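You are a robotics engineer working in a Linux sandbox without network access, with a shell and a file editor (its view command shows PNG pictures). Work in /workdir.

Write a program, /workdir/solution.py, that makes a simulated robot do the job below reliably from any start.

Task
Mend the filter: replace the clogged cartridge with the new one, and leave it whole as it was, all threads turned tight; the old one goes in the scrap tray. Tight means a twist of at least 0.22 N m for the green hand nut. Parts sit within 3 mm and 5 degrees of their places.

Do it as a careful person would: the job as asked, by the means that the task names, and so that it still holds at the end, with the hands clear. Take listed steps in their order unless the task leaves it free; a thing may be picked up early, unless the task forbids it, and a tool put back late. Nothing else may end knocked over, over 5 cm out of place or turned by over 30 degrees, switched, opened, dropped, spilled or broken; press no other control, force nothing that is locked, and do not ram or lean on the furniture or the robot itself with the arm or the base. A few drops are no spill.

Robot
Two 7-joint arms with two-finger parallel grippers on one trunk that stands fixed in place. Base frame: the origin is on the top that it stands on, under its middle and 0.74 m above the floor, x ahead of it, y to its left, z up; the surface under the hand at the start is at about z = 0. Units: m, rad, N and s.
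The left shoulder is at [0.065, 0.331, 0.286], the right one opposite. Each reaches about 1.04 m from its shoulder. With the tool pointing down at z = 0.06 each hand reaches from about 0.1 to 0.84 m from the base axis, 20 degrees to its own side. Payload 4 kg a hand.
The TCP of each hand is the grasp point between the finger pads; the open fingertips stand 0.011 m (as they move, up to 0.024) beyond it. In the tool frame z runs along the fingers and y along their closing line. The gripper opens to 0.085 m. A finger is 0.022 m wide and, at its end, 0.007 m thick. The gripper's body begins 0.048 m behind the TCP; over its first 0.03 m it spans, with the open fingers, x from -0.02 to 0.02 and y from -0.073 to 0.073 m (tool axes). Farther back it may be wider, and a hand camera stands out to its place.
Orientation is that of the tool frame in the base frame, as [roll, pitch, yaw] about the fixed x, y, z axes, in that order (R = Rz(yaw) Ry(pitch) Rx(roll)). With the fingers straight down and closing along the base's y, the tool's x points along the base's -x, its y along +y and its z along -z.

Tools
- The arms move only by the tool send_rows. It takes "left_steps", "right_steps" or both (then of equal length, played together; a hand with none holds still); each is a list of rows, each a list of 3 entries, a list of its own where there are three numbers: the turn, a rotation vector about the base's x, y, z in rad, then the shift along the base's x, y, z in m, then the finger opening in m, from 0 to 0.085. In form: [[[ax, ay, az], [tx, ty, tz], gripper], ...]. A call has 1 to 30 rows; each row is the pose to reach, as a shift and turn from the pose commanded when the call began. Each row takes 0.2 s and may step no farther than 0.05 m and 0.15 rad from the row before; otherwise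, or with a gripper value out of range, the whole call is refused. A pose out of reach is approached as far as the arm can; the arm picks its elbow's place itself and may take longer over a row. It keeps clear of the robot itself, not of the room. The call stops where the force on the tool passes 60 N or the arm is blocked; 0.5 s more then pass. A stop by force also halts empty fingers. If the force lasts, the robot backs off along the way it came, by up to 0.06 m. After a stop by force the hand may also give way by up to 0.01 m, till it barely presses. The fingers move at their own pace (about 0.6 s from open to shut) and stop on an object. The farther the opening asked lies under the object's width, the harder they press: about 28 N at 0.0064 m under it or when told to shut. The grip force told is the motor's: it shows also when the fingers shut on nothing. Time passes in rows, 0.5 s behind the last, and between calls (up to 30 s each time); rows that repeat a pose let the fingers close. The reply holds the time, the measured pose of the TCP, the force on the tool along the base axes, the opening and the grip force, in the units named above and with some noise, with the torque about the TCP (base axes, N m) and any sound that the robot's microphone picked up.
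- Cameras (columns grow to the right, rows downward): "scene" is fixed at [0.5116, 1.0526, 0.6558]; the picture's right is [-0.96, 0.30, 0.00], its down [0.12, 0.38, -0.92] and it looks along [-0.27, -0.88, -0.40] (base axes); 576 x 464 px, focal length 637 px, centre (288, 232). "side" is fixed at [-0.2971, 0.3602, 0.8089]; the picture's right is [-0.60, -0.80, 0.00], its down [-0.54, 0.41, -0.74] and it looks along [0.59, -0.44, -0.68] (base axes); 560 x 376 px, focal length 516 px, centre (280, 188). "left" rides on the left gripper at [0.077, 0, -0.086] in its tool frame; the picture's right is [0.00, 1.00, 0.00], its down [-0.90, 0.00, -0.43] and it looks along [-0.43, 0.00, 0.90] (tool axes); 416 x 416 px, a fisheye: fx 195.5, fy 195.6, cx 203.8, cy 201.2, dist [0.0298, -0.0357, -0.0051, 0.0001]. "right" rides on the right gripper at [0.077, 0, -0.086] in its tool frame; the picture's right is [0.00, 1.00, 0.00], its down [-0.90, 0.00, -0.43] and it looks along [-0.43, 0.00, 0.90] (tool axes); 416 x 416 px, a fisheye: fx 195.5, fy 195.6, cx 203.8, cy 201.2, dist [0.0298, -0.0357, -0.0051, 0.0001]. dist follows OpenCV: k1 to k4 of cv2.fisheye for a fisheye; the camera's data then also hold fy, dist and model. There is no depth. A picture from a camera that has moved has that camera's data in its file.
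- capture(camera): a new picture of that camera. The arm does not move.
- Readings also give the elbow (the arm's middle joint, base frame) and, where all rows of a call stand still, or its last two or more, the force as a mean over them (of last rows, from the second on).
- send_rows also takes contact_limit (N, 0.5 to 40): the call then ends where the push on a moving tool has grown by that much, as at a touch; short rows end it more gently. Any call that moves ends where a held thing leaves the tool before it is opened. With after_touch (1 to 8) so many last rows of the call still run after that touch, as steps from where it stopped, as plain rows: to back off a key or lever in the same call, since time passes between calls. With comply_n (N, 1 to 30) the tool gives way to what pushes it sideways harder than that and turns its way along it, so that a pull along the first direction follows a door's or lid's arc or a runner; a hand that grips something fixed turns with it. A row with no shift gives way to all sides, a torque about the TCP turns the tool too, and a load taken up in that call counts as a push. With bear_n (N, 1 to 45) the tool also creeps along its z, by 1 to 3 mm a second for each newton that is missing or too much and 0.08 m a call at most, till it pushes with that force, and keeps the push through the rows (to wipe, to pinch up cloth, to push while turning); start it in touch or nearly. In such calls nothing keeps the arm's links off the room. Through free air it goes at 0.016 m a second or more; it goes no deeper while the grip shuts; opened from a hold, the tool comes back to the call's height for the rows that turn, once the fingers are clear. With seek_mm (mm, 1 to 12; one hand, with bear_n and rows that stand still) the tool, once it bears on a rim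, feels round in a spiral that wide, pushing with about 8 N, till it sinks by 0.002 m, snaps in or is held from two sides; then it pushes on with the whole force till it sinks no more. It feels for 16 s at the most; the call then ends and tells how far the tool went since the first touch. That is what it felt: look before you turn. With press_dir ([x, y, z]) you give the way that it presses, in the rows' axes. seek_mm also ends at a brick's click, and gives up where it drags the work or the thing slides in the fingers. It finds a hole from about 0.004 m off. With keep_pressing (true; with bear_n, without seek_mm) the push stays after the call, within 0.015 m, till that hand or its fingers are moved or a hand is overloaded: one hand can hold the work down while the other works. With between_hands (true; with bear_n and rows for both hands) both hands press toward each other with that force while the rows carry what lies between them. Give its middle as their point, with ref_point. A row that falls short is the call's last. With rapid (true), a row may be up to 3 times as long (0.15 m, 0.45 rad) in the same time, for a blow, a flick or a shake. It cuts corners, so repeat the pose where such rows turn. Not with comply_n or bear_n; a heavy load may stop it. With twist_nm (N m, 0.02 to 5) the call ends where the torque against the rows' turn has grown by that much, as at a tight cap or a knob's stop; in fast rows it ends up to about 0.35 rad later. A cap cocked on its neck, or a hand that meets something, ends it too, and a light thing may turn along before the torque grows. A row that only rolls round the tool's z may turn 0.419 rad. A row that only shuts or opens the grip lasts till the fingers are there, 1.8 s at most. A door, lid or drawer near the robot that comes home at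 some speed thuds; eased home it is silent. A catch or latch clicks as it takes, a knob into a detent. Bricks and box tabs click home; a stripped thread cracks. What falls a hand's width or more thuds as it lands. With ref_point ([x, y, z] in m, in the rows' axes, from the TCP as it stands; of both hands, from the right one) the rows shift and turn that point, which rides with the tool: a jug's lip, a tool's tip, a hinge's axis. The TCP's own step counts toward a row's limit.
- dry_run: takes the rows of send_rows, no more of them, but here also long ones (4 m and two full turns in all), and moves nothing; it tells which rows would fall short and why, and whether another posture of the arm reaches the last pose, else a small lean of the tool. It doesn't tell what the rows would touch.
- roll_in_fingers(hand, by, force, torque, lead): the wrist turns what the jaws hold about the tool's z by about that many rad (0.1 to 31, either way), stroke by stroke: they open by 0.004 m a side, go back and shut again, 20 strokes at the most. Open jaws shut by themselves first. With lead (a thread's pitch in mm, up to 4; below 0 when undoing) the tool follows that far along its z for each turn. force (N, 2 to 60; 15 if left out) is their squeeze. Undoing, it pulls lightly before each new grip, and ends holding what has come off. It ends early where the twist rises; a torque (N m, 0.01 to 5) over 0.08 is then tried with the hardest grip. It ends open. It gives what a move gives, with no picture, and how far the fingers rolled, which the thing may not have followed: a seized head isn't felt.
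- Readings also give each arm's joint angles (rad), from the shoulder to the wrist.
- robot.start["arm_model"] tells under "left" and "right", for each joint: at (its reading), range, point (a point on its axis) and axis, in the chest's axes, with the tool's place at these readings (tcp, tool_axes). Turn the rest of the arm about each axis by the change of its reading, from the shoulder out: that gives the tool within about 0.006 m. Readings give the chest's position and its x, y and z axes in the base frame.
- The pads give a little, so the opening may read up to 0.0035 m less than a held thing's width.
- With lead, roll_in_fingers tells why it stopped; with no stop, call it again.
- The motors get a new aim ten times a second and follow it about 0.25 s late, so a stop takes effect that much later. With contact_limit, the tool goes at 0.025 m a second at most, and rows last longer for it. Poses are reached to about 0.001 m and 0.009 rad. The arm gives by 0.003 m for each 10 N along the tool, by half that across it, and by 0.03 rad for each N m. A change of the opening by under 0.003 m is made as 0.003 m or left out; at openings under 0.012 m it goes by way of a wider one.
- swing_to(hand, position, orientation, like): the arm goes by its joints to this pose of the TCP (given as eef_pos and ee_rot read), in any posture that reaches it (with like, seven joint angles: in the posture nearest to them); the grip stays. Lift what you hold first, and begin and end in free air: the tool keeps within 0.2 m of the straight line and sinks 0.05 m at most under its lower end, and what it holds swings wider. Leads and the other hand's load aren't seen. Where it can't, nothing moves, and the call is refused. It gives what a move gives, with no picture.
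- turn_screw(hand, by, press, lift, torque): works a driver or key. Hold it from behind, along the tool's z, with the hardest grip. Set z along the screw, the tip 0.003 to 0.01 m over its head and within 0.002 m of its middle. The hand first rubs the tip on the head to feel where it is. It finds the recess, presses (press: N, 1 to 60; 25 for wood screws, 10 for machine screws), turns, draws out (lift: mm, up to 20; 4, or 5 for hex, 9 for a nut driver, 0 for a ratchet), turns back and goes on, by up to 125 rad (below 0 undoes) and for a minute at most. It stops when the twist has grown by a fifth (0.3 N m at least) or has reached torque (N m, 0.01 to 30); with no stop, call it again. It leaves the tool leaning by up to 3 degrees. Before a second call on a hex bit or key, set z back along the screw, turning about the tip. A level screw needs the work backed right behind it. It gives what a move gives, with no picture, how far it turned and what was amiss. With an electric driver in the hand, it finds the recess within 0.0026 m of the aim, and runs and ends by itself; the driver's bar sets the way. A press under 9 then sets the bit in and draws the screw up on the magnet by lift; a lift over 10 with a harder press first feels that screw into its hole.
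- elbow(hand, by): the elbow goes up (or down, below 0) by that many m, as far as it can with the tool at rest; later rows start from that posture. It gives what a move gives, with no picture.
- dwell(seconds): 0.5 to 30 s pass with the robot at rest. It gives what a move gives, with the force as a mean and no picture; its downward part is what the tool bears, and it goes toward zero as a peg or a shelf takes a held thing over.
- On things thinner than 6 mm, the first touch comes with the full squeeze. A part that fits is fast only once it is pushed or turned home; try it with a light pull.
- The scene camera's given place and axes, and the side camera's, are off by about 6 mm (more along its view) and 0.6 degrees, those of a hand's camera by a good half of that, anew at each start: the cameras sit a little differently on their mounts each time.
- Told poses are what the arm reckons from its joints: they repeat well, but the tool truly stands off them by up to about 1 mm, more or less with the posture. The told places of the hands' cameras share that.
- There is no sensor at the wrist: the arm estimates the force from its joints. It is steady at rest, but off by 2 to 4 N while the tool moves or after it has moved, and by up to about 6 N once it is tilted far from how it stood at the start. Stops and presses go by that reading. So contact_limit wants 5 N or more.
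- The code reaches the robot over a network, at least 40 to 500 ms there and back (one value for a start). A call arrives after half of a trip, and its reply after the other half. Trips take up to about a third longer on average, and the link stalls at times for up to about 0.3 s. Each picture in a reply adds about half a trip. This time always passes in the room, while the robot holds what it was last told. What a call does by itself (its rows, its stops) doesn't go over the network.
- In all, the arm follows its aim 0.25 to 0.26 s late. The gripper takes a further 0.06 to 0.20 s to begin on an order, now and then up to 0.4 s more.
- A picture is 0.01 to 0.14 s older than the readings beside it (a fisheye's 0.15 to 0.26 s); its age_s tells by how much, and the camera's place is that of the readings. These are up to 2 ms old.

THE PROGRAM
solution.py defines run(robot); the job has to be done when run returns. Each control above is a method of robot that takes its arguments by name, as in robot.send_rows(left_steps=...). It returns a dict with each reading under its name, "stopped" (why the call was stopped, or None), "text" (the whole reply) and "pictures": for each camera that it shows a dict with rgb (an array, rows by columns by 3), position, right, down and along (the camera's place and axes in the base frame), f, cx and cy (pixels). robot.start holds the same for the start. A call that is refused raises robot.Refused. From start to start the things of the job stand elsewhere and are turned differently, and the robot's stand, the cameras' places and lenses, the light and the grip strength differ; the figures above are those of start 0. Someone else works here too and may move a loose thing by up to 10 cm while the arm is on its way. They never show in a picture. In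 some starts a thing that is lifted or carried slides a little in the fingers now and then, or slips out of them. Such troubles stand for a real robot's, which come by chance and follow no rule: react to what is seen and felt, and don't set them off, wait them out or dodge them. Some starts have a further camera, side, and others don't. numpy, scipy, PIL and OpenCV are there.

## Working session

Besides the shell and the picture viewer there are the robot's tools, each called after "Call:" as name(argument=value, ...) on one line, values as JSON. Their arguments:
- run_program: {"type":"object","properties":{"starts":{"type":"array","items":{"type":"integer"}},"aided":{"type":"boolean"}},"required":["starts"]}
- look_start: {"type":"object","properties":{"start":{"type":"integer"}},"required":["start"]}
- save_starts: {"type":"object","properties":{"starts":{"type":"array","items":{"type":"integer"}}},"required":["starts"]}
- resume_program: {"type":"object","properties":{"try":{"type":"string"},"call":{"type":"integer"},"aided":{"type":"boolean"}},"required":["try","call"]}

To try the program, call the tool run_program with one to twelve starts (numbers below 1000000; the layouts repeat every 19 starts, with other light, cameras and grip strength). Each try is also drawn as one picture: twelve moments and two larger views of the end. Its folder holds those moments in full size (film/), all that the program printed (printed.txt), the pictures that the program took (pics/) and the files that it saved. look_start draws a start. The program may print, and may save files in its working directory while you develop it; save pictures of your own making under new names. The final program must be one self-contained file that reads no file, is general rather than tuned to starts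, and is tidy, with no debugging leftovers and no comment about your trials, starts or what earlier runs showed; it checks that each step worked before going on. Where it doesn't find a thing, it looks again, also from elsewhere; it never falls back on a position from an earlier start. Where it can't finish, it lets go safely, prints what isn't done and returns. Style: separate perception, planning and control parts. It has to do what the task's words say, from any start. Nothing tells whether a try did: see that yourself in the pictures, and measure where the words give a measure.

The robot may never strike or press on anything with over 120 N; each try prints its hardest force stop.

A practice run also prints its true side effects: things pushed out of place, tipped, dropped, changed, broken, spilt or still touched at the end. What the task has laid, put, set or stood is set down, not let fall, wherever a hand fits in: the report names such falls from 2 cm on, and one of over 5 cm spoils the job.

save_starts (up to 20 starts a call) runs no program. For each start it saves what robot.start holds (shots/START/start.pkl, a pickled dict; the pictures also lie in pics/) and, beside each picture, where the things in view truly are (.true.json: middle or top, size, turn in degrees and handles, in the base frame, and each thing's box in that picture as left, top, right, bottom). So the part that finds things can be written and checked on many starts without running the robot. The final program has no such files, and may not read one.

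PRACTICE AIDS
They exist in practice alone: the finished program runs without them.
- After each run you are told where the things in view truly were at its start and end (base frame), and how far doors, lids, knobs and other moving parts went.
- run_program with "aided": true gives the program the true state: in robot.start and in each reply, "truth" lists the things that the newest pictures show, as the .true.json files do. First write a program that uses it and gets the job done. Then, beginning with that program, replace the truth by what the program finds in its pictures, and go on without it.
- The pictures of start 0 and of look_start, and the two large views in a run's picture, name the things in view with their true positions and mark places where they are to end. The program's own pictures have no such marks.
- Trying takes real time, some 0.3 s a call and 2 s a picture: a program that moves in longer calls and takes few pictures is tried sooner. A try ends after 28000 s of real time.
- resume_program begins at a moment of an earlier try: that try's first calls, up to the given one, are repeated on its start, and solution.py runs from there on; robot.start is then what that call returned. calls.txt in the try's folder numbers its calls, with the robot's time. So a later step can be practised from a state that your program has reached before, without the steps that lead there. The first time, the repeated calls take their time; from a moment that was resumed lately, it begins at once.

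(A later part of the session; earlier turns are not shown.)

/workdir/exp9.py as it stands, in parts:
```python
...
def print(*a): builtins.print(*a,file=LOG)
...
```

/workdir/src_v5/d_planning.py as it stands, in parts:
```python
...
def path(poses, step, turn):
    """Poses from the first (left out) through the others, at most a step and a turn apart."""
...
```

Call:
run_program(starts=[167,168,169,170,171,172,173,174,175,176,177,178])

```text
start 167: the program ran to its end; ended at 973 s after 543 calls; force stops 0; side effects: none; picture: runs/036_start167/film.png
truly, at the start (base frame, m): new cartridge middle [0.218, 0.196, 0.048], turned -93.0 degrees; filter bell middle [0.189, -0.03, 0.101], turned -90.0 degrees; clamp yoke middle [0.189, -0.03, 0.146], turned -90.0 degrees; green hand nut middle [0.189, 0.026, 0.165], turned -90.0 degrees; green hand nut middle [0.189, -0.086, 0.165], turned -90.0 degrees; scrap tray top [0.294, -0.255, 0.004], turned 88.0 degrees; filter leaflet middle [0.437, 0.134, 0.133], turned -82.0 degrees; scrap tray middle [0.294, -0.255, 0.018], turned -92.0 degrees
truly, at the end (base frame, m): new cartridge middle [0.188, -0.03, 0.088], turned -93.0 degrees; filter bell middle [0.189, -0.031, 0.1], turned -104.0 degrees; clamp yoke middle [0.189, -0.031, 0.146], turned 90.0 degrees; green hand nut middle [0.189, 0.026, 0.165], turned 164.0 degrees; green hand nut middle [0.189, -0.086, 0.165], turned 50.0 degrees; clogged cartridge middle [0.295, -0.255, 0.052], turned -105.0 degrees; scrap tray top [0.294, -0.255, 0.004], turned 88.0 degrees
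Trouble: the fingers met something on their way to the yoke.
The filter is mended.

start 168: the program ran to its end; ended at 949 s after 514 calls; force stops 0; side effects: none; picture: runs/036_start168/film.png
truly, at the start (base frame, m): new cartridge middle [0.039, 0.185, 0.048], turned 7.0 degrees; filter bell middle [0.189, 0.07, 0.101], turned -90.0 degrees; clamp yoke middle [0.189, 0.07, 0.146], turned -90.0 degrees; green hand nut middle [0.189, 0.126, 0.165], turned -90.0 degrees; green hand nut middle [0.189, 0.014, 0.165], turned -90.0 degrees; scrap tray top [0.128, -0.152, 0.004], turned 71.0 degrees; filter leaflet middle [0.485, 0.19, 0.133], turned -102.0 degrees; scrap tray middle [0.128, -0.152, 0.018], turned -109.0 degrees; label feeder middle [0.19, 0.575, 0.038], turned -90.0 degrees
truly, at the end (base frame, m): new cartridge middle [0.189, 0.069, 0.088], turned -83.0 degrees; filter bell middle [0.189, 0.07, 0.1], turned -90.0 degrees; clamp yoke middle [0.19, 0.07, 0.146], turned -90.0 degrees; green hand nut middle [0.189, 0.126, 0.165], turned 40.0 degrees; green hand nut middle [0.189, 0.014, 0.165], turned -137.0 degrees; clogged cartridge middle [0.127, -0.155, 0.052], turned -91.0 degrees; scrap tray top [0.128, -0.152, 0.004], turned 71.0 degrees
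truly, parts that move: mailer right inner wall turns from 90 (shut) to 0 (open) degrees: 0 at the start, 0 to 0 on the way, 0 at the end; mailer right wall top turns from 90 (shut) to 0 (open) degrees: 0 at the start, 0 to 0 on the way, 0 at the end; mailer right lid wing turns from 90 (shut) to 0 (open) degrees: 0 at the start, 0 to 0 on the way, 0 at the end; mailer right back ear turns from 90 (shut) to 0 (open) degrees: 0 at the start, 0 to 0 on the way, 0 at the end; mailer right outer wall turns from 90 (shut) to 0 (open) degrees: -0 at the start, -0 to -0 on the way, -0 at the end
The filter is mended.

start 169: the program ran to its end; ended at 1055 s after 543 calls; force stops 0; side effects: none; picture: runs/036_start169/film.png
truly, at the start (base frame, m): new cartridge middle [0.135, -0.212, 0.048], turned 41.0 degrees; filter bell middle [0.111, -0.07, 0.101], turned 90.0 degrees; clamp yoke middle [0.111, -0.07, 0.146], turned 90.0 degrees; green hand nut middle [0.111, -0.126, 0.165], turned 90.0 degrees; green hand nut middle [0.111, -0.014, 0.165], turned 90.0 degrees; scrap tray top [0.199, 0.096, 0.004], turned -115.0 degrees
truly, at the end (base frame, m): new cartridge middle [0.111, -0.07, 0.088], turned -19.0 degrees; filter bell middle [0.111, -0.069, 0.1], turned 105.0 degrees; clamp yoke middle [0.111, -0.07, 0.146], turned 90.0 degrees; green hand nut middle [0.111, -0.126, 0.165], turned 10.0 degrees; green hand nut middle [0.111, -0.014, 0.165], turned -31.0 degrees; clogged cartridge middle [0.198, 0.098, 0.052], turned 41.0 degrees; scrap tray top [0.199, 0.096, 0.004], turned -115.0 degrees
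truly, parts that move: mailer right inner wall turns from 90 (shut) to 0 (open) degrees: 0 at the start, 0 to 0 on the way, 0 at the end
The filter is mended.

start 170: the program ran to its end; ended at 942 s after 510 calls; force stops 0; side effects: none; picture: runs/036_start170/film.png
truly, at the start (base frame, m): new cartridge middle [0.156, 0.149, 0.048], turned 70.0 degrees; filter bell middle [0.189, -0.03, 0.101], turned -90.0 degrees; clamp yoke middle [0.189, -0.03, 0.146], turned -90.0 degrees; green hand nut middle [0.189, 0.026, 0.165], turned -90.0 degrees; green hand nut middle [0.189, -0.086, 0.165], turned -90.0 degrees; scrap tray top [0.335, -0.237, 0.004], turned 93.0 degrees; filter leaflet middle [0.431, 0.127, 0.133], turned -93.0 degrees; scrap tray middle [0.335, -0.237, 0.018], turned -87.0 degrees
truly, at the end (base frame, m): new cartridge middle [0.189, -0.03, 0.088], turned 70.0 degrees; filter bell middle [0.189, -0.031, 0.1], turned -121.0 degrees; clamp yoke middle [0.19, -0.031, 0.146], turned -90.0 degrees; green hand nut middle [0.189, 0.026, 0.165], turned -130.0 degrees; green hand nut middle [0.189, -0.086, 0.165], turned -129.0 degrees; clogged cartridge middle [0.338, -0.242, 0.052], turned -91.0 degrees; scrap tray top [0.335, -0.237, 0.004], turned 93.0 degrees
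The filter is mended.

start 171: the program ran to its end; ended at 1046 s after 508 calls; force stops 0; side effects: none; picture: runs/036_start171/film.png
truly, at the start (base frame, m): new cartridge middle [0.27, 0.208, 0.048], turned 124.0 degrees; filter bell middle [0.189, 0.07, 0.101], turned -90.0 degrees; clamp yoke middle [0.189, 0.07, 0.146], turned -90.0 degrees; green hand nut middle [0.189, 0.126, 0.165], turned -90.0 degrees; green hand nut middle [0.189, 0.014, 0.165], turned -90.0 degrees; scrap tray top [0.178, -0.125, 0.004], turned 79.0 degrees; filter leaflet middle [0.483, 0.132, 0.133], turned -82.0 degrees
truly, at the end (base frame, m): new cartridge middle [0.189, 0.07, 0.088], turned 122.0 degrees; filter bell middle [0.189, 0.07, 0.1], turned -105.0 degrees; clamp yoke middle [0.19, 0.07, 0.146], turned -90.0 degrees; green hand nut middle [0.189, 0.126, 0.165], turned -124.0 degrees; green hand nut middle [0.189, 0.014, 0.165], turned 158.0 degrees; clogged cartridge middle [0.173, -0.127, 0.052], turned -105.0 degrees; scrap tray top [0.178, -0.125, 0.004], turned 79.0 degrees
truly, parts that move: mailer right inner wall turns from 90 (shut) to 0 (open) degrees: 0 at the start, 0 to 0 on the way, 0 at the end; mailer right lid wing turns from 90 (shut) to 0 (open) degrees: 0 at the start, 0 to 0 on the way, 0 at the end; mailer right wall top turns from 90 (shut) to 0 (open) degrees: 0 at the start, 0 to 0 on the way, 0 at the end; mailer right back ear turns from 90 (shut) to 0 (open) degrees: 0 at the start, 0 to 0 on the way, 0 at the end; mailer right outer wall turns from 90 (shut) to 0 (open) degrees: -0 at the start, -0 to -0 on the way, -0 at the end
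The filter is mended.

start 172: the program ran to its end; ended at 949 s after 503 calls; force stops 0; side effects: none; picture: runs/036_start172/film.png
truly, at the start (base frame, m): new cartridge middle [0.27, 0.219, 0.048], turned 87.0 degrees; filter bell middle [0.189, 0.07, 0.101], turned -90.0 degrees; clamp yoke middle [0.189, 0.07, 0.146], turned -90.0 degrees; green hand nut middle [0.189, 0.126, 0.165], turned -90.0 degrees; green hand nut middle [0.189, 0.014, 0.165], turned -90.0 degrees; scrap tray top [0.133, -0.161, 0.004], turned 97.0 degrees; filter leaflet middle [0.462, 0.175, 0.133], turned -84.0 degrees
truly, at the end (base frame, m): new cartridge middle [0.189, 0.07, 0.088], turned 86.0 degrees; filter bell middle [0.19, 0.07, 0.1], turned -76.0 degrees; clamp yoke middle [0.19, 0.07, 0.146], turned -90.0 degrees; green hand nut middle [0.189, 0.126, 0.165], turned -136.0 degrees; green hand nut middle [0.189, 0.014, 0.165], turned -135.0 degrees; clogged cartridge middle [0.131, -0.165, 0.052], turned -90.0 degrees; scrap tray top [0.133, -0.161, 0.004], turned 97.0 degrees
The filter is mended.

start 173: the program ran to its end; ended at 998 s after 505 calls; force stops 0; side effects: none; picture: runs/036_start173/film.png
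truly, at the start (base frame, m): new cartridge middle [0.228, 0.16, 0.048], turned -36.0 degrees; filter bell middle [0.139, 0.02, 0.101], turned -90.0 degrees; clamp yoke middle [0.139, 0.02, 0.146], turned -90.0 degrees; green hand nut middle [0.139, 0.076, 0.165], turned -90.0 degrees; green hand nut middle [0.139, -0.036, 0.165], turned -90.0 degrees; scrap tray top [0.269, -0.095, 0.004], turned 89.0 degrees; filter leaflet middle [0.428, 0.256, 0.133], turned -86.0 degrees; scrap tray middle [0.269, -0.095, 0.018], turned -91.0 degrees
truly, at the end (base frame, m): new cartridge middle [0.139, 0.019, 0.088], turned -111.0 degrees; filter bell middle [0.139, 0.02, 0.1], turned -100.0 degrees; clamp yoke middle [0.139, 0.019, 0.146], turned -90.0 degrees; green hand nut middle [0.139, 0.076, 0.165], turned 154.0 degrees; green hand nut middle [0.139, -0.036, 0.165], turned -140.0 degrees; clogged cartridge middle [0.273, -0.095, 0.052], turned -91.0 degrees; scrap tray top [0.269, -0.095, 0.004], turned 89.0 degrees
The filter is mended.

start 174: the program ran to its end; ended at 930 s after 528 calls; force stops 0; side effects: none; picture: runs/036_start174/film.png
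truly, at the start (base frame, m): new cartridge middle [0.284, 0.1, 0.048], turned 138.0 degrees; filter bell middle [0.189, -0.03, 0.101], turned -90.0 degrees; clamp yoke middle [0.189, -0.03, 0.146], turned -90.0 degrees; green hand nut middle [0.189, 0.026, 0.165], turned -90.0 degrees; green hand nut middle [0.189, -0.086, 0.165], turned -90.0 degrees; scrap tray top [0.34, -0.118, 0.004], turned 57.0 degrees; filter leaflet middle [0.472, 0.208, 0.133], turned -87.0 degrees; scrap tray middle [0.34, -0.118, 0.018], turned -123.0 degrees
truly, at the end (base frame, m): new cartridge middle [0.188, -0.03, 0.088], turned 106.0 degrees; filter bell middle [0.189, -0.031, 0.1], turned -106.0 degrees; clamp yoke middle [0.189, -0.031, 0.146], turned -90.0 degrees; green hand nut middle [0.189, 0.026, 0.165], turned -136.0 degrees; green hand nut middle [0.189, -0.086, 0.165], turned -137.0 degrees; clogged cartridge middle [0.336, -0.117, 0.052], turned -90.0 degrees; scrap tray top [0.34, -0.118, 0.004], turned 57.0 degrees
truly, parts that move: mailer right inner wall turns from 90 (shut) to 0 (open) degrees: 0 at the start, 0 to 0 on the way, 0 at the end; mailer right lid wing turns from 90 (shut) to 0 (open) degrees: 0 at the start, 0 to 0 on the way, 0 at the end; mailer right wall top turns from 90 (shut) to 0 (open) degrees: 0 at the start, 0 to 0 on the way, 0 at the end; mailer right back ear turns from 90 (shut) to 0 (open) degrees: 0 at the start, 0 to 0 on the way, 0 at the end; mailer right outer wall turns from 90 (shut) to 0 (open) degrees: -0 at the start, -0 to -0 on the way, -0 at the end
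Trouble: the fingers did not close on the right nut.
The filter is mended.

start 175: the program ran to its end; ended at 1020 s after 521 calls; force stops 0; side effects: none; picture: runs/036_start175/film.png
truly, at the start (base frame, m): new cartridge middle [0.089, 0.076, 0.048], turned 141.0 degrees; filter bell middle [0.189, 0.02, 0.101], turned -90.0 degrees; clamp yoke middle [0.189, 0.02, 0.146], turned -90.0 degrees; green hand nut middle [0.189, 0.076, 0.165], turned -90.0 degrees; green hand nut middle [0.189, -0.036, 0.165], turned -90.0 degrees; scrap tray top [0.203, -0.202, 0.004], turned 118.0 degrees; filter leaflet middle [0.421, 0.179, 0.133], turned -88.0 degrees; scrap tray middle [0.203, -0.202, 0.018], turned -62.0 degrees
truly, at the end (base frame, m): new cartridge middle [0.189, 0.021, 0.088], turned 172.0 degrees; filter bell middle [0.189, 0.02, 0.1], turned -105.0 degrees; clamp yoke middle [0.189, 0.019, 0.146], turned 90.0 degrees; green hand nut middle [0.189, 0.076, 0.165], turned -129.0 degrees; green hand nut middle [0.189, -0.036, 0.165], turned -131.0 degrees; clogged cartridge middle [0.199, -0.205, 0.052], turned -105.0 degrees; scrap tray top [0.203, -0.202, 0.004], turned 118.0 degrees
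The filter is mended.

start 176: the program ran to its end; ended at 1104 s after 532 calls; force stops 0; side effects: none; picture: runs/036_start176/film.png
truly, at the start (base frame, m): new cartridge middle [0.192, 0.224, 0.048], turned -124.0 degrees; filter bell middle [0.189, -0.03, 0.101], turned -90.0 degrees; clamp yoke middle [0.189, -0.03, 0.146], turned -90.0 degrees; green hand nut middle [0.189, 0.026, 0.165], turned -90.0 degrees; green hand nut middle [0.189, -0.086, 0.165], turned -90.0 degrees; scrap tray top [0.211, -0.273, 0.004], turned 87.0 degrees; filter leaflet middle [0.424, 0.252, 0.133], turned -87.0 degrees; scrap tray middle [0.211, -0.273, 0.018], turned -93.0 degrees
truly, at the end (base frame, m): new cartridge middle [0.189, -0.03, 0.088], turned -124.0 degrees; filter bell middle [0.189, -0.03, 0.1], turned -105.0 degrees; clamp yoke middle [0.189, -0.031, 0.146], turned 90.0 degrees; green hand nut middle [0.189, 0.026, 0.165], turned -135.0 degrees; green hand nut middle [0.189, -0.086, 0.165], turned -130.0 degrees; clogged cartridge middle [0.208, -0.275, 0.052], turned -105.0 degrees; scrap tray top [0.211, -0.273, 0.004], turned 87.0 degrees
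truly, parts that move: mailer right inner wall turns from 90 (shut) to 0 (open) degrees: 0 at the start, 0 to 0 on the way, 0 at the end; mailer right wall top turns from 90 (shut) to 0 (open) degrees: 0 at the start, 0 to 0 on the way, 0 at the end
The filter is mended.

start 177: the program ran to its end; ended at 954 s after 525 calls; force stops 0; side effects: none; picture: runs/036_start177/film.png
truly, at the start (base frame, m): new cartridge middle [0.321, 0.136, 0.048], turned 69.0 degrees; filter bell middle [0.189, 0.07, 0.101], turned -90.0 degrees; clamp yoke middle [0.189, 0.07, 0.146], turned -90.0 degrees; green hand nut middle [0.189, 0.126, 0.165], turned -90.0 degrees; green hand nut middle [0.189, 0.014, 0.165], turned -90.0 degrees; scrap tray top [0.206, -0.124, 0.004], turned 97.0 degrees; filter leaflet middle [0.522, 0.199, 0.133], turned -94.0 degrees; scrap tray middle [0.206, -0.124, 0.018], turned -83.0 degrees
truly, at the end (base frame, m): new cartridge middle [0.189, 0.071, 0.088], turned 69.0 degrees; filter bell middle [0.19, 0.07, 0.1], turned 179.0 degrees; clamp yoke middle [0.189, 0.071, 0.146], turned 90.0 degrees; green hand nut middle [0.189, 0.126, 0.165], turned -125.0 degrees; green hand nut middle [0.189, 0.014, 0.165], turned -134.0 degrees; clogged cartridge middle [0.203, -0.125, 0.052], turned -106.0 degrees; scrap tray top [0.206, -0.124, 0.004], turned 97.0 degrees
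truly, parts that move: mailer right inner wall turns from 90 (shut) to 0 (open) degrees: 0 at the start, 0 to 0 on the way, 0 at the end
The filter is mended.

start 178: the program ran to its end; ended at 1042 s after 512 calls; force stops 0; side effects: none; picture: runs/036_start178/film.png
truly, at the start (base frame, m): new cartridge middle [0.186, 0.186, 0.048], turned -166.0 degrees; filter bell middle [0.189, -0.03, 0.101], turned -90.0 degrees; clamp yoke middle [0.189, -0.03, 0.146], turned -90.0 degrees; green hand nut middle [0.189, 0.026, 0.165], turned -90.0 degrees; green hand nut middle [0.189, -0.086, 0.165], turned -90.0 degrees; scrap tray top [0.211, -0.225, 0.004], turned 68.0 degrees; filter leaflet middle [0.46, 0.198, 0.133], turned -98.0 degrees; scrap tray middle [0.211, -0.225, 0.018], turned -112.0 degrees
truly, at the end (base frame, m): new cartridge middle [0.188, -0.03, 0.088], turned 180.0 degrees; filter bell middle [0.189, -0.029, 0.1], turned -78.0 degrees; clamp yoke middle [0.189, -0.03, 0.146], turned -90.0 degrees; green hand nut middle [0.189, 0.026, 0.165], turned -132.0 degrees; green hand nut middle [0.189, -0.086, 0.165], turned -135.0 degrees; clogged cartridge middle [0.213, -0.227, 0.052], turned -106.0 degrees; scrap tray top [0.211, -0.225, 0.004], turned 68.0 degrees
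truly, parts that move: mailer right inner wall turns from 90 (shut) to 0 (open) degrees: 0 at the start, 0 to 0 on the way, 0 at the end
The filter is mended.
```

```bash
cd /workdir && cat > /tmp/m.py <<'E'
import sys,glob,cv2,numpy as np,os
d,cols,size,a,b,out=sys.argv[1],*map(int,sys.argv[2:6]),sys.argv[6]
F=sorted(glob.glob(f'runs/{d}/pics/*.png'),key=lambda f:int(os.path.basename(f).split('_')[0]))[a:b]
ims=[]
for f in F:
    im=cv2.resize(cv2.imread(f),(size,size),interpolation=cv2.INTER_AREA); cv2.putText(im,os.path.basename(f)[:-4],(3,14),0,0.45,(0,255,255),1); ims.append(im)
while len(ims)%cols: ims.append(ims[0]*0)
cv2.imwrite(out,np.vstack([np.hstack(ims[i:i+cols]) for i in range(0,len(ims),cols)])); print(len(F))
E
python /tmp/m.py 036_start167 8 200 36 60 v/a.png; python /tmp/m.py 036_start174 8 200 36 60 v/b.png;  python /tmp/m.py 035_start161 8 200 24 48 v/c.png
```

```text
23
24
24
```

View /workdir/v/a.png

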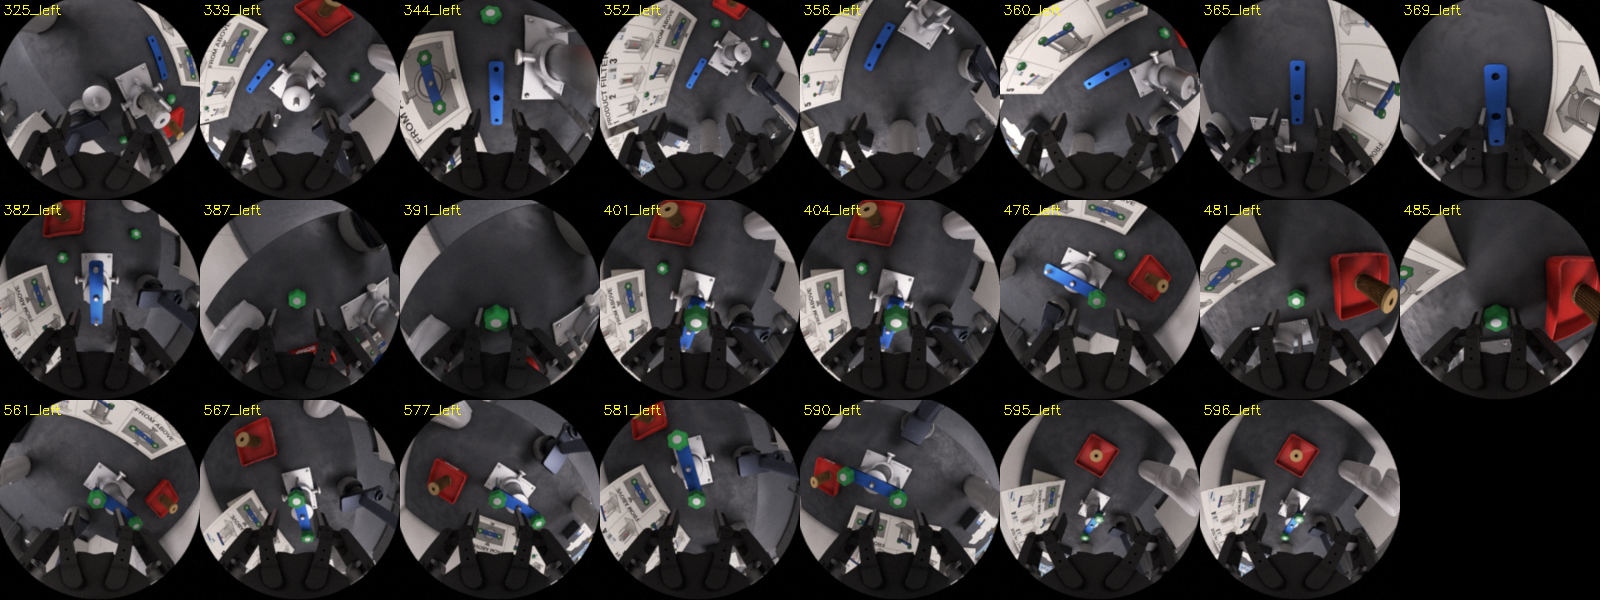

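View /workdir/v/b.png

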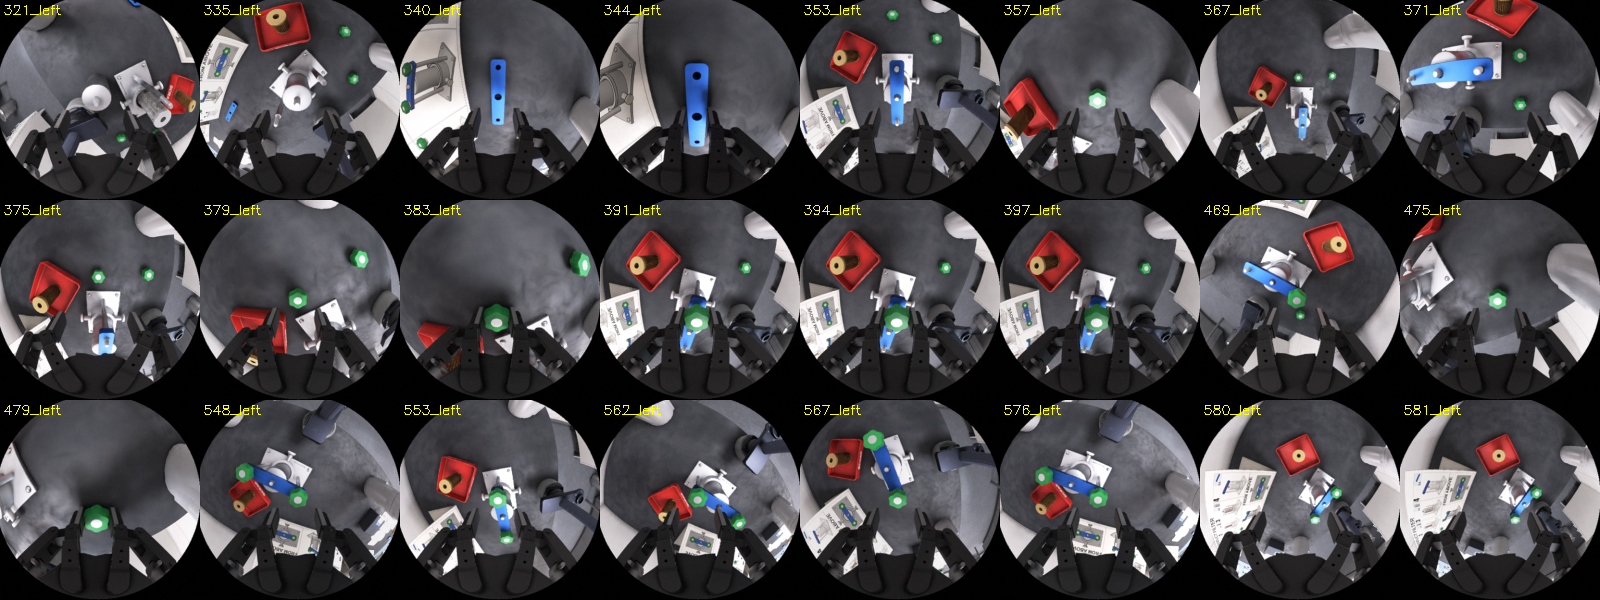

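View /workdir/v/c.png

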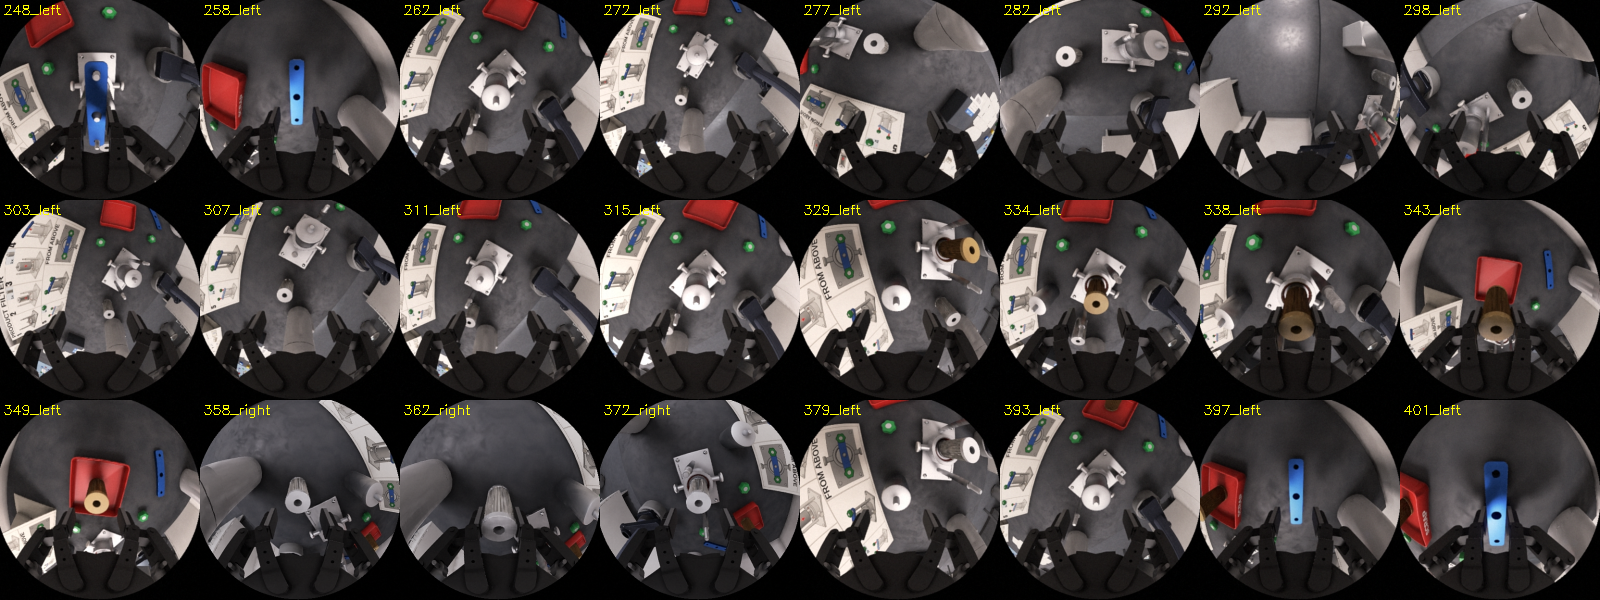

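Call:
run_program(starts=[179,180,181,182,183,184,185,186,187,188,189,190])

```text
start 179: the program ran to its end; ended at 1034 s after 521 calls; force stops 0; side effects: none; picture: runs/037_start179/film.png
truly, at the start (base frame, m): new cartridge middle [0.157, -0.246, 0.048], turned 153.0 degrees; filter bell middle [0.111, -0.07, 0.101], turned 90.0 degrees; clamp yoke middle [0.111, -0.07, 0.146], turned 90.0 degrees; green hand nut middle [0.111, -0.126, 0.165], turned 90.0 degrees; green hand nut middle [0.111, -0.014, 0.165], turned 90.0 degrees; scrap tray top [0.181, 0.138, 0.004], turned -113.0 degrees
truly, at the end (base frame, m): new cartridge middle [0.111, -0.07, 0.088], turned 108.0 degrees; filter bell middle [0.111, -0.07, 0.1], turned 103.0 degrees; clamp yoke middle [0.111, -0.07, 0.146], turned 90.0 degrees; green hand nut middle [0.111, -0.126, 0.165], turned -51.0 degrees; green hand nut middle [0.111, -0.014, 0.165], turned 15.0 degrees; clogged cartridge middle [0.177, 0.14, 0.052], turned 45.0 degrees; scrap tray top [0.181, 0.138, 0.004], turned -113.0 degrees
truly, parts that move: mailer right inner wall turns from 90 (shut) to 0 (open) degrees: 0 at the start, 0 to 0 on the way, 0 at the end; mailer right wall top turns from 90 (shut) to 0 (open) degrees: 0 at the start, 0 to 0 on the way, 0 at the end; mailer right outer wall turns from 90 (shut) to 0 (open) degrees: -0 at the start, -0 to -0 on the way, -0 at the end; mailer right front ear turns from 90 (shut) to 0 (open) degrees: -0 at the start, -0 to -0 on the way, -0 at the end; mailer right back ear turns from 90 (shut) to 0 (open) degrees: 0 at the start, 0 to 0 on the way, 0 at the end; mailer right lid wing turns from 90 (shut) to 0 (open) degrees: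 0 at the start, 0 to 0 on the way, 0 at the end; mailer front wall turns from 90 (shut) to 0 (open) degrees: 0 at the start, 0 to 0 on the way, 0 at the end
The filter is mended.

start 180: the program ran to its end; ended at 1028 s after 529 calls; force stops 0; side effects: none; picture: runs/037_start180/film.png
truly, at the start (base frame, m): new cartridge middle [0.162, 0.231, 0.048], turned 64.0 degrees; filter bell middle [0.189, 0.07, 0.101], turned -90.0 degrees; clamp yoke middle [0.189, 0.07, 0.146], turned -90.0 degrees; green hand nut middle [0.189, 0.126, 0.165], turned -90.0 degrees; green hand nut middle [0.189, 0.014, 0.165], turned -90.0 degrees; scrap tray top [0.331, -0.134, 0.004], turned 112.0 degrees; filter leaflet middle [0.456, 0.219, 0.133], turned -78.0 degrees; scrap tray middle [0.331, -0.134, 0.018], turned -68.0 degrees
truly, at the end (base frame, m): new cartridge middle [0.188, 0.07, 0.088], turned 63.0 degrees; filter bell middle [0.189, 0.07, 0.1], turned -105.0 degrees; clamp yoke middle [0.189, 0.069, 0.146], turned -90.0 degrees; green hand nut middle [0.189, 0.126, 0.165], turned -179.0 degrees; green hand nut middle [0.189, 0.014, 0.165], turned 163.0 degrees; clogged cartridge middle [0.333, -0.137, 0.052], turned -90.0 degrees; scrap tray top [0.331, -0.134, 0.004], turned 112.0 degrees
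The filter is mended.

start 181: the program ran to its end; ended at 1069 s after 552 calls; force stops 0; side effects: none; picture: runs/037_start181/film.png
truly, at the start (base frame, m): new cartridge middle [0.213, 0.279, 0.048], turned 68.0 degrees; filter bell middle [0.189, 0.02, 0.101], turned -90.0 degrees; clamp yoke middle [0.189, 0.02, 0.146], turned -90.0 degrees; green hand nut middle [0.189, 0.076, 0.165], turned -90.0 degrees; green hand nut middle [0.189, -0.036, 0.165], turned -90.0 degrees; scrap tray top [0.334, -0.144, 0.004], turned 85.0 degrees; scrap tray middle [0.334, -0.144, 0.018], turned -95.0 degrees; filter leaflet middle [0.473, 0.18, 0.133], turned -85.0 degrees
truly, at the end (base frame, m): new cartridge middle [0.189, 0.019, 0.088], turned 53.0 degrees; filter bell middle [0.19, 0.02, 0.1], turned -90.0 degrees; clamp yoke middle [0.19, 0.02, 0.146], turned -90.0 degrees; green hand nut middle [0.189, 0.076, 0.165], turned -178.0 degrees; green hand nut middle [0.189, -0.036, 0.165], turned 172.0 degrees; clogged cartridge middle [0.338, -0.144, 0.052], turned -91.0 degrees; scrap tray top [0.334, -0.144, 0.004], turned 85.0 degrees
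truly, parts that move: mailer right inner wall turns from 90 (shut) to 0 (open) degrees: 0 at the start, 0 to 0 on the way, 0 at the end
The filter is mended.

start 182: the program ran to its end; ended at 1035 s after 504 calls; force stops 0; side effects: none; picture: runs/037_start182/film.png
truly, at the start (base frame, m): new cartridge middle [0.224, -0.007, 0.048], turned 88.0 degrees; filter bell middle [0.139, 0.02, 0.101], turned -90.0 degrees; clamp yoke middle [0.139, 0.02, 0.146], turned -90.0 degrees; green hand nut middle [0.139, 0.076, 0.165], turned -90.0 degrees; green hand nut middle [0.139, -0.036, 0.165], turned -90.0 degrees; scrap tray top [0.068, -0.155, 0.004], turned 84.0 degrees; filter leaflet middle [0.39, 0.119, 0.133], turned -87.0 degrees
truly, at the end (base frame, m): new cartridge middle [0.138, 0.02, 0.088], turned 74.0 degrees; filter bell middle [0.14, 0.02, 0.1], turned -120.0 degrees; clamp yoke middle [0.14, 0.02, 0.146], turned -90.0 degrees; green hand nut middle [0.139, 0.076, 0.165], turned 160.0 degrees; green hand nut middle [0.139, -0.036, 0.165], turned 165.0 degrees; clogged cartridge middle [0.065, -0.158, 0.052], turned -66.0 degrees; scrap tray top [0.068, -0.155, 0.004], turned 84.0 degrees
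The filter is mended.

start 183: the program ran to its end; ended at 1170 s after 538 calls; force stops 0; side effects: none; picture: runs/037_start183/film.png
truly, at the start (base frame, m): new cartridge middle [0.133, 0.182, 0.048], turned 174.0 degrees; filter bell middle [0.139, 0.02, 0.101], turned -90.0 degrees; clamp yoke middle [0.139, 0.02, 0.146], turned -90.0 degrees; green hand nut middle [0.139, 0.076, 0.165], turned -90.0 degrees; green hand nut middle [0.139, -0.036, 0.165], turned -90.0 degrees; scrap tray top [0.034, -0.164, 0.004], turned 123.0 degrees; filter leaflet middle [0.393, 0.262, 0.133], turned -85.0 degrees
truly, at the end (base frame, m): new cartridge middle [0.139, 0.02, 0.088], turned -156.0 degrees; filter bell middle [0.14, 0.02, 0.1], turned -92.0 degrees; clamp yoke middle [0.14, 0.02, 0.146], turned -90.0 degrees; green hand nut middle [0.139, 0.076, 0.165], turned -129.0 degrees; green hand nut middle [0.139, -0.036, 0.165], turned -145.0 degrees; clogged cartridge middle [0.036, -0.167, 0.052], turned 176.0 degrees; scrap tray top [0.034, -0.164, 0.004], turned 123.0 degrees
Trouble: the fingers are not seen to hold the yoke.
The filter is mended.

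start 184: the program ran to its end; ended at 1067 s after 511 calls; force stops 0; side effects: none; picture: runs/037_start184/film.png
truly, at the start (base frame, m): new cartridge middle [0.077, 0.153, 0.048], turned -16.0 degrees; filter bell middle [0.189, 0.07, 0.101], turned -90.0 degrees; clamp yoke middle [0.189, 0.07, 0.146], turned -90.0 degrees; green hand nut middle [0.189, 0.126, 0.165], turned -90.0 degrees; green hand nut middle [0.189, 0.014, 0.165], turned -90.0 degrees; scrap tray top [0.329, -0.13, 0.004], turned 94.0 degrees; filter leaflet middle [0.422, 0.21, 0.133], turned -100.0 degrees; scrap tray middle [0.329, -0.13, 0.018], turned -86.0 degrees; label feeder middle [0.19, 0.575, 0.038], turned -90.0 degrees; label middle [0.144, 0.575, 0.075], turned -90.0 degrees
truly, at the end (base frame, m): new cartridge middle [0.189, 0.07, 0.088], turned 14.0 degrees; filter bell middle [0.189, 0.07, 0.1], turned -77.0 degrees; clamp yoke middle [0.189, 0.07, 0.146], turned -90.0 degrees; green hand nut middle [0.189, 0.126, 0.165], turned 178.0 degrees; green hand nut middle [0.189, 0.014, 0.165], turned 154.0 degrees; clogged cartridge middle [0.332, -0.136, 0.052], turned -91.0 degrees; scrap tray top [0.329, -0.13, 0.004], turned 94.0 degrees
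The filter is mended.

start 185: the program ran to its end; ended at 936 s after 515 calls; force stops 0; side effects: none; picture: runs/037_start185/film.png
truly, at the start (base frame, m): new cartridge middle [0.057, 0.237, 0.048], turned 146.0 degrees; filter bell middle [0.189, 0.07, 0.101], turned -90.0 degrees; clamp yoke middle [0.189, 0.07, 0.146], turned -90.0 degrees; green hand nut middle [0.189, 0.126, 0.165], turned -90.0 degrees; green hand nut middle [0.189, 0.014, 0.165], turned -90.0 degrees; scrap tray top [0.225, -0.172, 0.004], turned 82.0 degrees; filter leaflet middle [0.393, 0.228, 0.133], turned -71.0 degrees
truly, at the end (base frame, m): new cartridge middle [0.188, 0.07, 0.088], turned -153.0 degrees; filter bell middle [0.189, 0.07, 0.1], turned -91.0 degrees; clamp yoke middle [0.189, 0.07, 0.146], turned -90.0 degrees; green hand nut middle [0.189, 0.126, 0.165], turned -151.0 degrees; green hand nut middle [0.189, 0.014, 0.165], turned 177.0 degrees; clogged cartridge middle [0.227, -0.175, 0.052], turned -106.0 degrees; scrap tray top [0.225, -0.172, 0.004], turned 82.0 degrees
The filter is mended.

start 186: the program ran to its end; ended at 918 s after 515 calls; force stops 0; side effects: none; picture: runs/037_start186/film.png
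truly, at the start (base frame, m): new cartridge middle [0.218, 0.196, 0.048], turned -93.0 degrees; filter bell middle [0.189, -0.03, 0.101], turned -90.0 degrees; clamp yoke middle [0.189, -0.03, 0.146], turned -90.0 degrees; green hand nut middle [0.189, 0.026, 0.165], turned -90.0 degrees; green hand nut middle [0.189, -0.086, 0.165], turned -90.0 degrees; scrap tray top [0.294, -0.255, 0.004], turned 88.0 degrees; filter leaflet middle [0.437, 0.134, 0.133], turned -82.0 degrees; scrap tray middle [0.294, -0.255, 0.018], turned -92.0 degrees
truly, at the end (base frame, m): new cartridge middle [0.189, -0.031, 0.088], turned -108.0 degrees; filter bell middle [0.189, -0.03, 0.1], turned 120.0 degrees; clamp yoke middle [0.189, -0.03, 0.146], turned -90.0 degrees; green hand nut middle [0.189, 0.026, 0.165], turned -132.0 degrees; green hand nut middle [0.189, -0.086, 0.165], turned -79.0 degrees; clogged cartridge middle [0.3, -0.256, 0.052], turned -105.0 degrees; scrap tray top [0.294, -0.255, 0.004], turned 88.0 degrees
The filter is mended.

start 187: the program ran to its end; ended at 1070 s after 545 calls; force stops 0; side effects: none; picture: runs/037_start187/film.png
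truly, at the start (base frame, m): new cartridge middle [0.039, 0.185, 0.048], turned 7.0 degrees; filter bell middle [0.189, 0.07, 0.101], turned -90.0 degrees; clamp yoke middle [0.189, 0.07, 0.146], turned -90.0 degrees; green hand nut middle [0.189, 0.126, 0.165], turned -90.0 degrees; green hand nut middle [0.189, 0.014, 0.165], turned -90.0 degrees; scrap tray top [0.128, -0.152, 0.004], turned 71.0 degrees; filter leaflet middle [0.485, 0.19, 0.133], turned -102.0 degrees; label feeder middle [0.19, 0.575, 0.038], turned -90.0 degrees; label middle [0.145, 0.575, 0.075], turned -90.0 degrees
truly, at the end (base frame, m): new cartridge middle [0.189, 0.071, 0.088], turned -82.0 degrees; filter bell middle [0.19, 0.071, 0.1], turned -74.0 degrees; clamp yoke middle [0.189, 0.071, 0.146], turned -90.0 degrees; green hand nut middle [0.189, 0.126, 0.165], turned 55.0 degrees; green hand nut middle [0.189, 0.014, 0.165], turned -140.0 degrees; clogged cartridge middle [0.126, -0.156, 0.052], turned -91.0 degrees; scrap tray top [0.128, -0.152, 0.004], turned 71.0 degrees
truly, parts that move: mailer right inner wall turns from 90 (shut) to 0 (open) degrees: 0 at the start, 0 to 0 on the way, 0 at the end; mailer right lid wing turns from 90 (shut) to 0 (open) degrees: 0 at the start, 0 to 0 on the way, 0 at the end; mailer right wall top turns from 90 (shut) to 0 (open) degrees: 0 at the start, 0 to 0 on the way, 0 at the end; mailer right back ear turns from 90 (shut) to 0 (open) degrees: 0 at the start, 0 to 0 on the way, 0 at the end; mailer right outer wall turns from 90 (shut) to 0 (open) degrees: -0 at the start, -0 to -0 on the way, -0 at the end
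The filter is mended.

start 188: the program ran to its end; ended at 1030 s after 515 calls; force stops 0; side effects: none; picture: runs/037_start188/film.png
truly, at the start (base frame, m): new cartridge middle [0.135, -0.212, 0.048], turned 41.0 degrees; filter bell middle [0.111, -0.07, 0.101], turned 90.0 degrees; clamp yoke middle [0.111, -0.07, 0.146], turned 90.0 degrees; green hand nut middle [0.111, -0.126, 0.165], turned 90.0 degrees; green hand nut middle [0.111, -0.014, 0.165], turned 90.0 degrees; scrap tray top [0.199, 0.096, 0.004], turned -115.0 degrees; label middle [0.155, -0.575, 0.075], turned 90.0 degrees; label feeder middle [0.11, -0.575, 0.038], turned 90.0 degrees; mailer right inner wall middle [0.196, -0.712, 0.002], turned to 0.0 degrees (shut 90.0, open 0.0); scrap tray middle [0.199, 0.096, 0.018], turned 65.0 degrees; mailer right front ear middle [0.279, -0.786, 0.002], turned to -0.0 degrees (shut 90.0, open 0.0)
truly, at the end (base frame, m): new cartridge middle [0.111, -0.07, 0.088], turned -18.0 degrees; filter bell middle [0.111, -0.069, 0.1], turned 105.0 degrees; clamp yoke middle [0.111, -0.069, 0.146], turned 90.0 degrees; green hand nut middle [0.111, -0.126, 0.165], turned 13.0 degrees; green hand nut middle [0.111, -0.014, 0.165], turned 16.0 degrees; clogged cartridge middle [0.196, 0.098, 0.052], turned 90.0 degrees; scrap tray top [0.199, 0.096, 0.004], turned -115.0 degrees
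truly, parts that move: mailer right inner wall turns from 90 (shut) to 0 (open) degrees: 0 at the start, 0 to 0 on the way, 0 at the end; mailer right front ear turns from 90 (shut) to 0 (open) degrees: -0 at the start, -0 to -0 on the way, -0 at the end
The filter is mended.

start 189: the program ran to its end; ended at 1010 s after 522 calls; force stops 0; side effects: none; picture: runs/037_start189/film.png
truly, at the start (base frame, m): new cartridge middle [0.156, 0.149, 0.048], turned 70.0 degrees; filter bell middle [0.189, -0.03, 0.101], turned -90.0 degrees; clamp yoke middle [0.189, -0.03, 0.146], turned -90.0 degrees; green hand nut middle [0.189, 0.026, 0.165], turned -90.0 degrees; green hand nut middle [0.189, -0.086, 0.165], turned -90.0 degrees; scrap tray top [0.335, -0.237, 0.004], turned 93.0 degrees; filter leaflet middle [0.431, 0.127, 0.133], turned -93.0 degrees; scrap tray middle [0.335, -0.237, 0.018], turned -87.0 degrees
truly, at the end (base frame, m): new cartridge middle [0.189, -0.029, 0.088], turned 69.0 degrees; filter bell middle [0.19, -0.03, 0.1], turned -120.0 degrees; clamp yoke middle [0.19, -0.031, 0.146], turned -90.0 degrees; green hand nut middle [0.189, 0.026, 0.165], turned -67.0 degrees; green hand nut middle [0.189, -0.086, 0.165], turned -136.0 degrees; clogged cartridge middle [0.338, -0.241, 0.052], turned -91.0 degrees; scrap tray top [0.335, -0.237, 0.004], turned 93.0 degrees
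The filter is mended.

start 190: the program ran to its end; ended at 1029 s after 515 calls; force stops 0; side effects: none; picture: runs/037_start190/film.png
truly, at the start (base frame, m): new cartridge middle [0.27, 0.208, 0.048], turned 124.0 degrees; filter bell middle [0.189, 0.07, 0.101], turned -90.0 degrees; clamp yoke middle [0.189, 0.07, 0.146], turned -90.0 degrees; green hand nut middle [0.189, 0.126, 0.165], turned -90.0 degrees; green hand nut middle [0.189, 0.014, 0.165], turned -90.0 degrees; scrap tray top [0.178, -0.125, 0.004], turned 79.0 degrees; filter leaflet middle [0.483, 0.132, 0.133], turned -82.0 degrees; scrap tray middle [0.178, -0.125, 0.018], turned -101.0 degrees
truly, at the end (base frame, m): new cartridge middle [0.188, 0.07, 0.088], turned 109.0 degrees; filter bell middle [0.189, 0.069, 0.1], turned -105.0 degrees; clamp yoke middle [0.189, 0.07, 0.146], turned -90.0 degrees; green hand nut middle [0.189, 0.126, 0.165], turned 162.0 degrees; green hand nut middle [0.189, 0.014, 0.165], turned -135.0 degrees; clogged cartridge middle [0.179, -0.126, 0.052], turned -106.0 degrees; scrap tray top [0.178, -0.125, 0.004], turned 79.0 degrees
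truly, parts that move: mailer right inner wall turns from 90 (shut) to 0 (open) degrees: 0 at the start, 0 to 0 on the way, 0 at the end; mailer right lid wing turns from 90 (shut) to 0 (open) degrees: 0 at the start, 0 to 0 on the way, 0 at the end; mailer right wall top turns from 90 (shut) to 0 (open) degrees: 0 at the start, 0 to 0 on the way, 0 at the end; mailer right back ear turns from 90 (shut) to 0 (open) degrees: 0 at the start, 0 to 0 on the way, 0 at the end; mailer right outer wall turns from 90 (shut) to 0 (open) degrees: -0 at the start, -0 to -0 on the way, -0 at the end
The filter is mended.
```

```bash
cd /workdir && python /tmp/m.py 037_start183 8 200 22 54 v/a.png
```

```text
32
```

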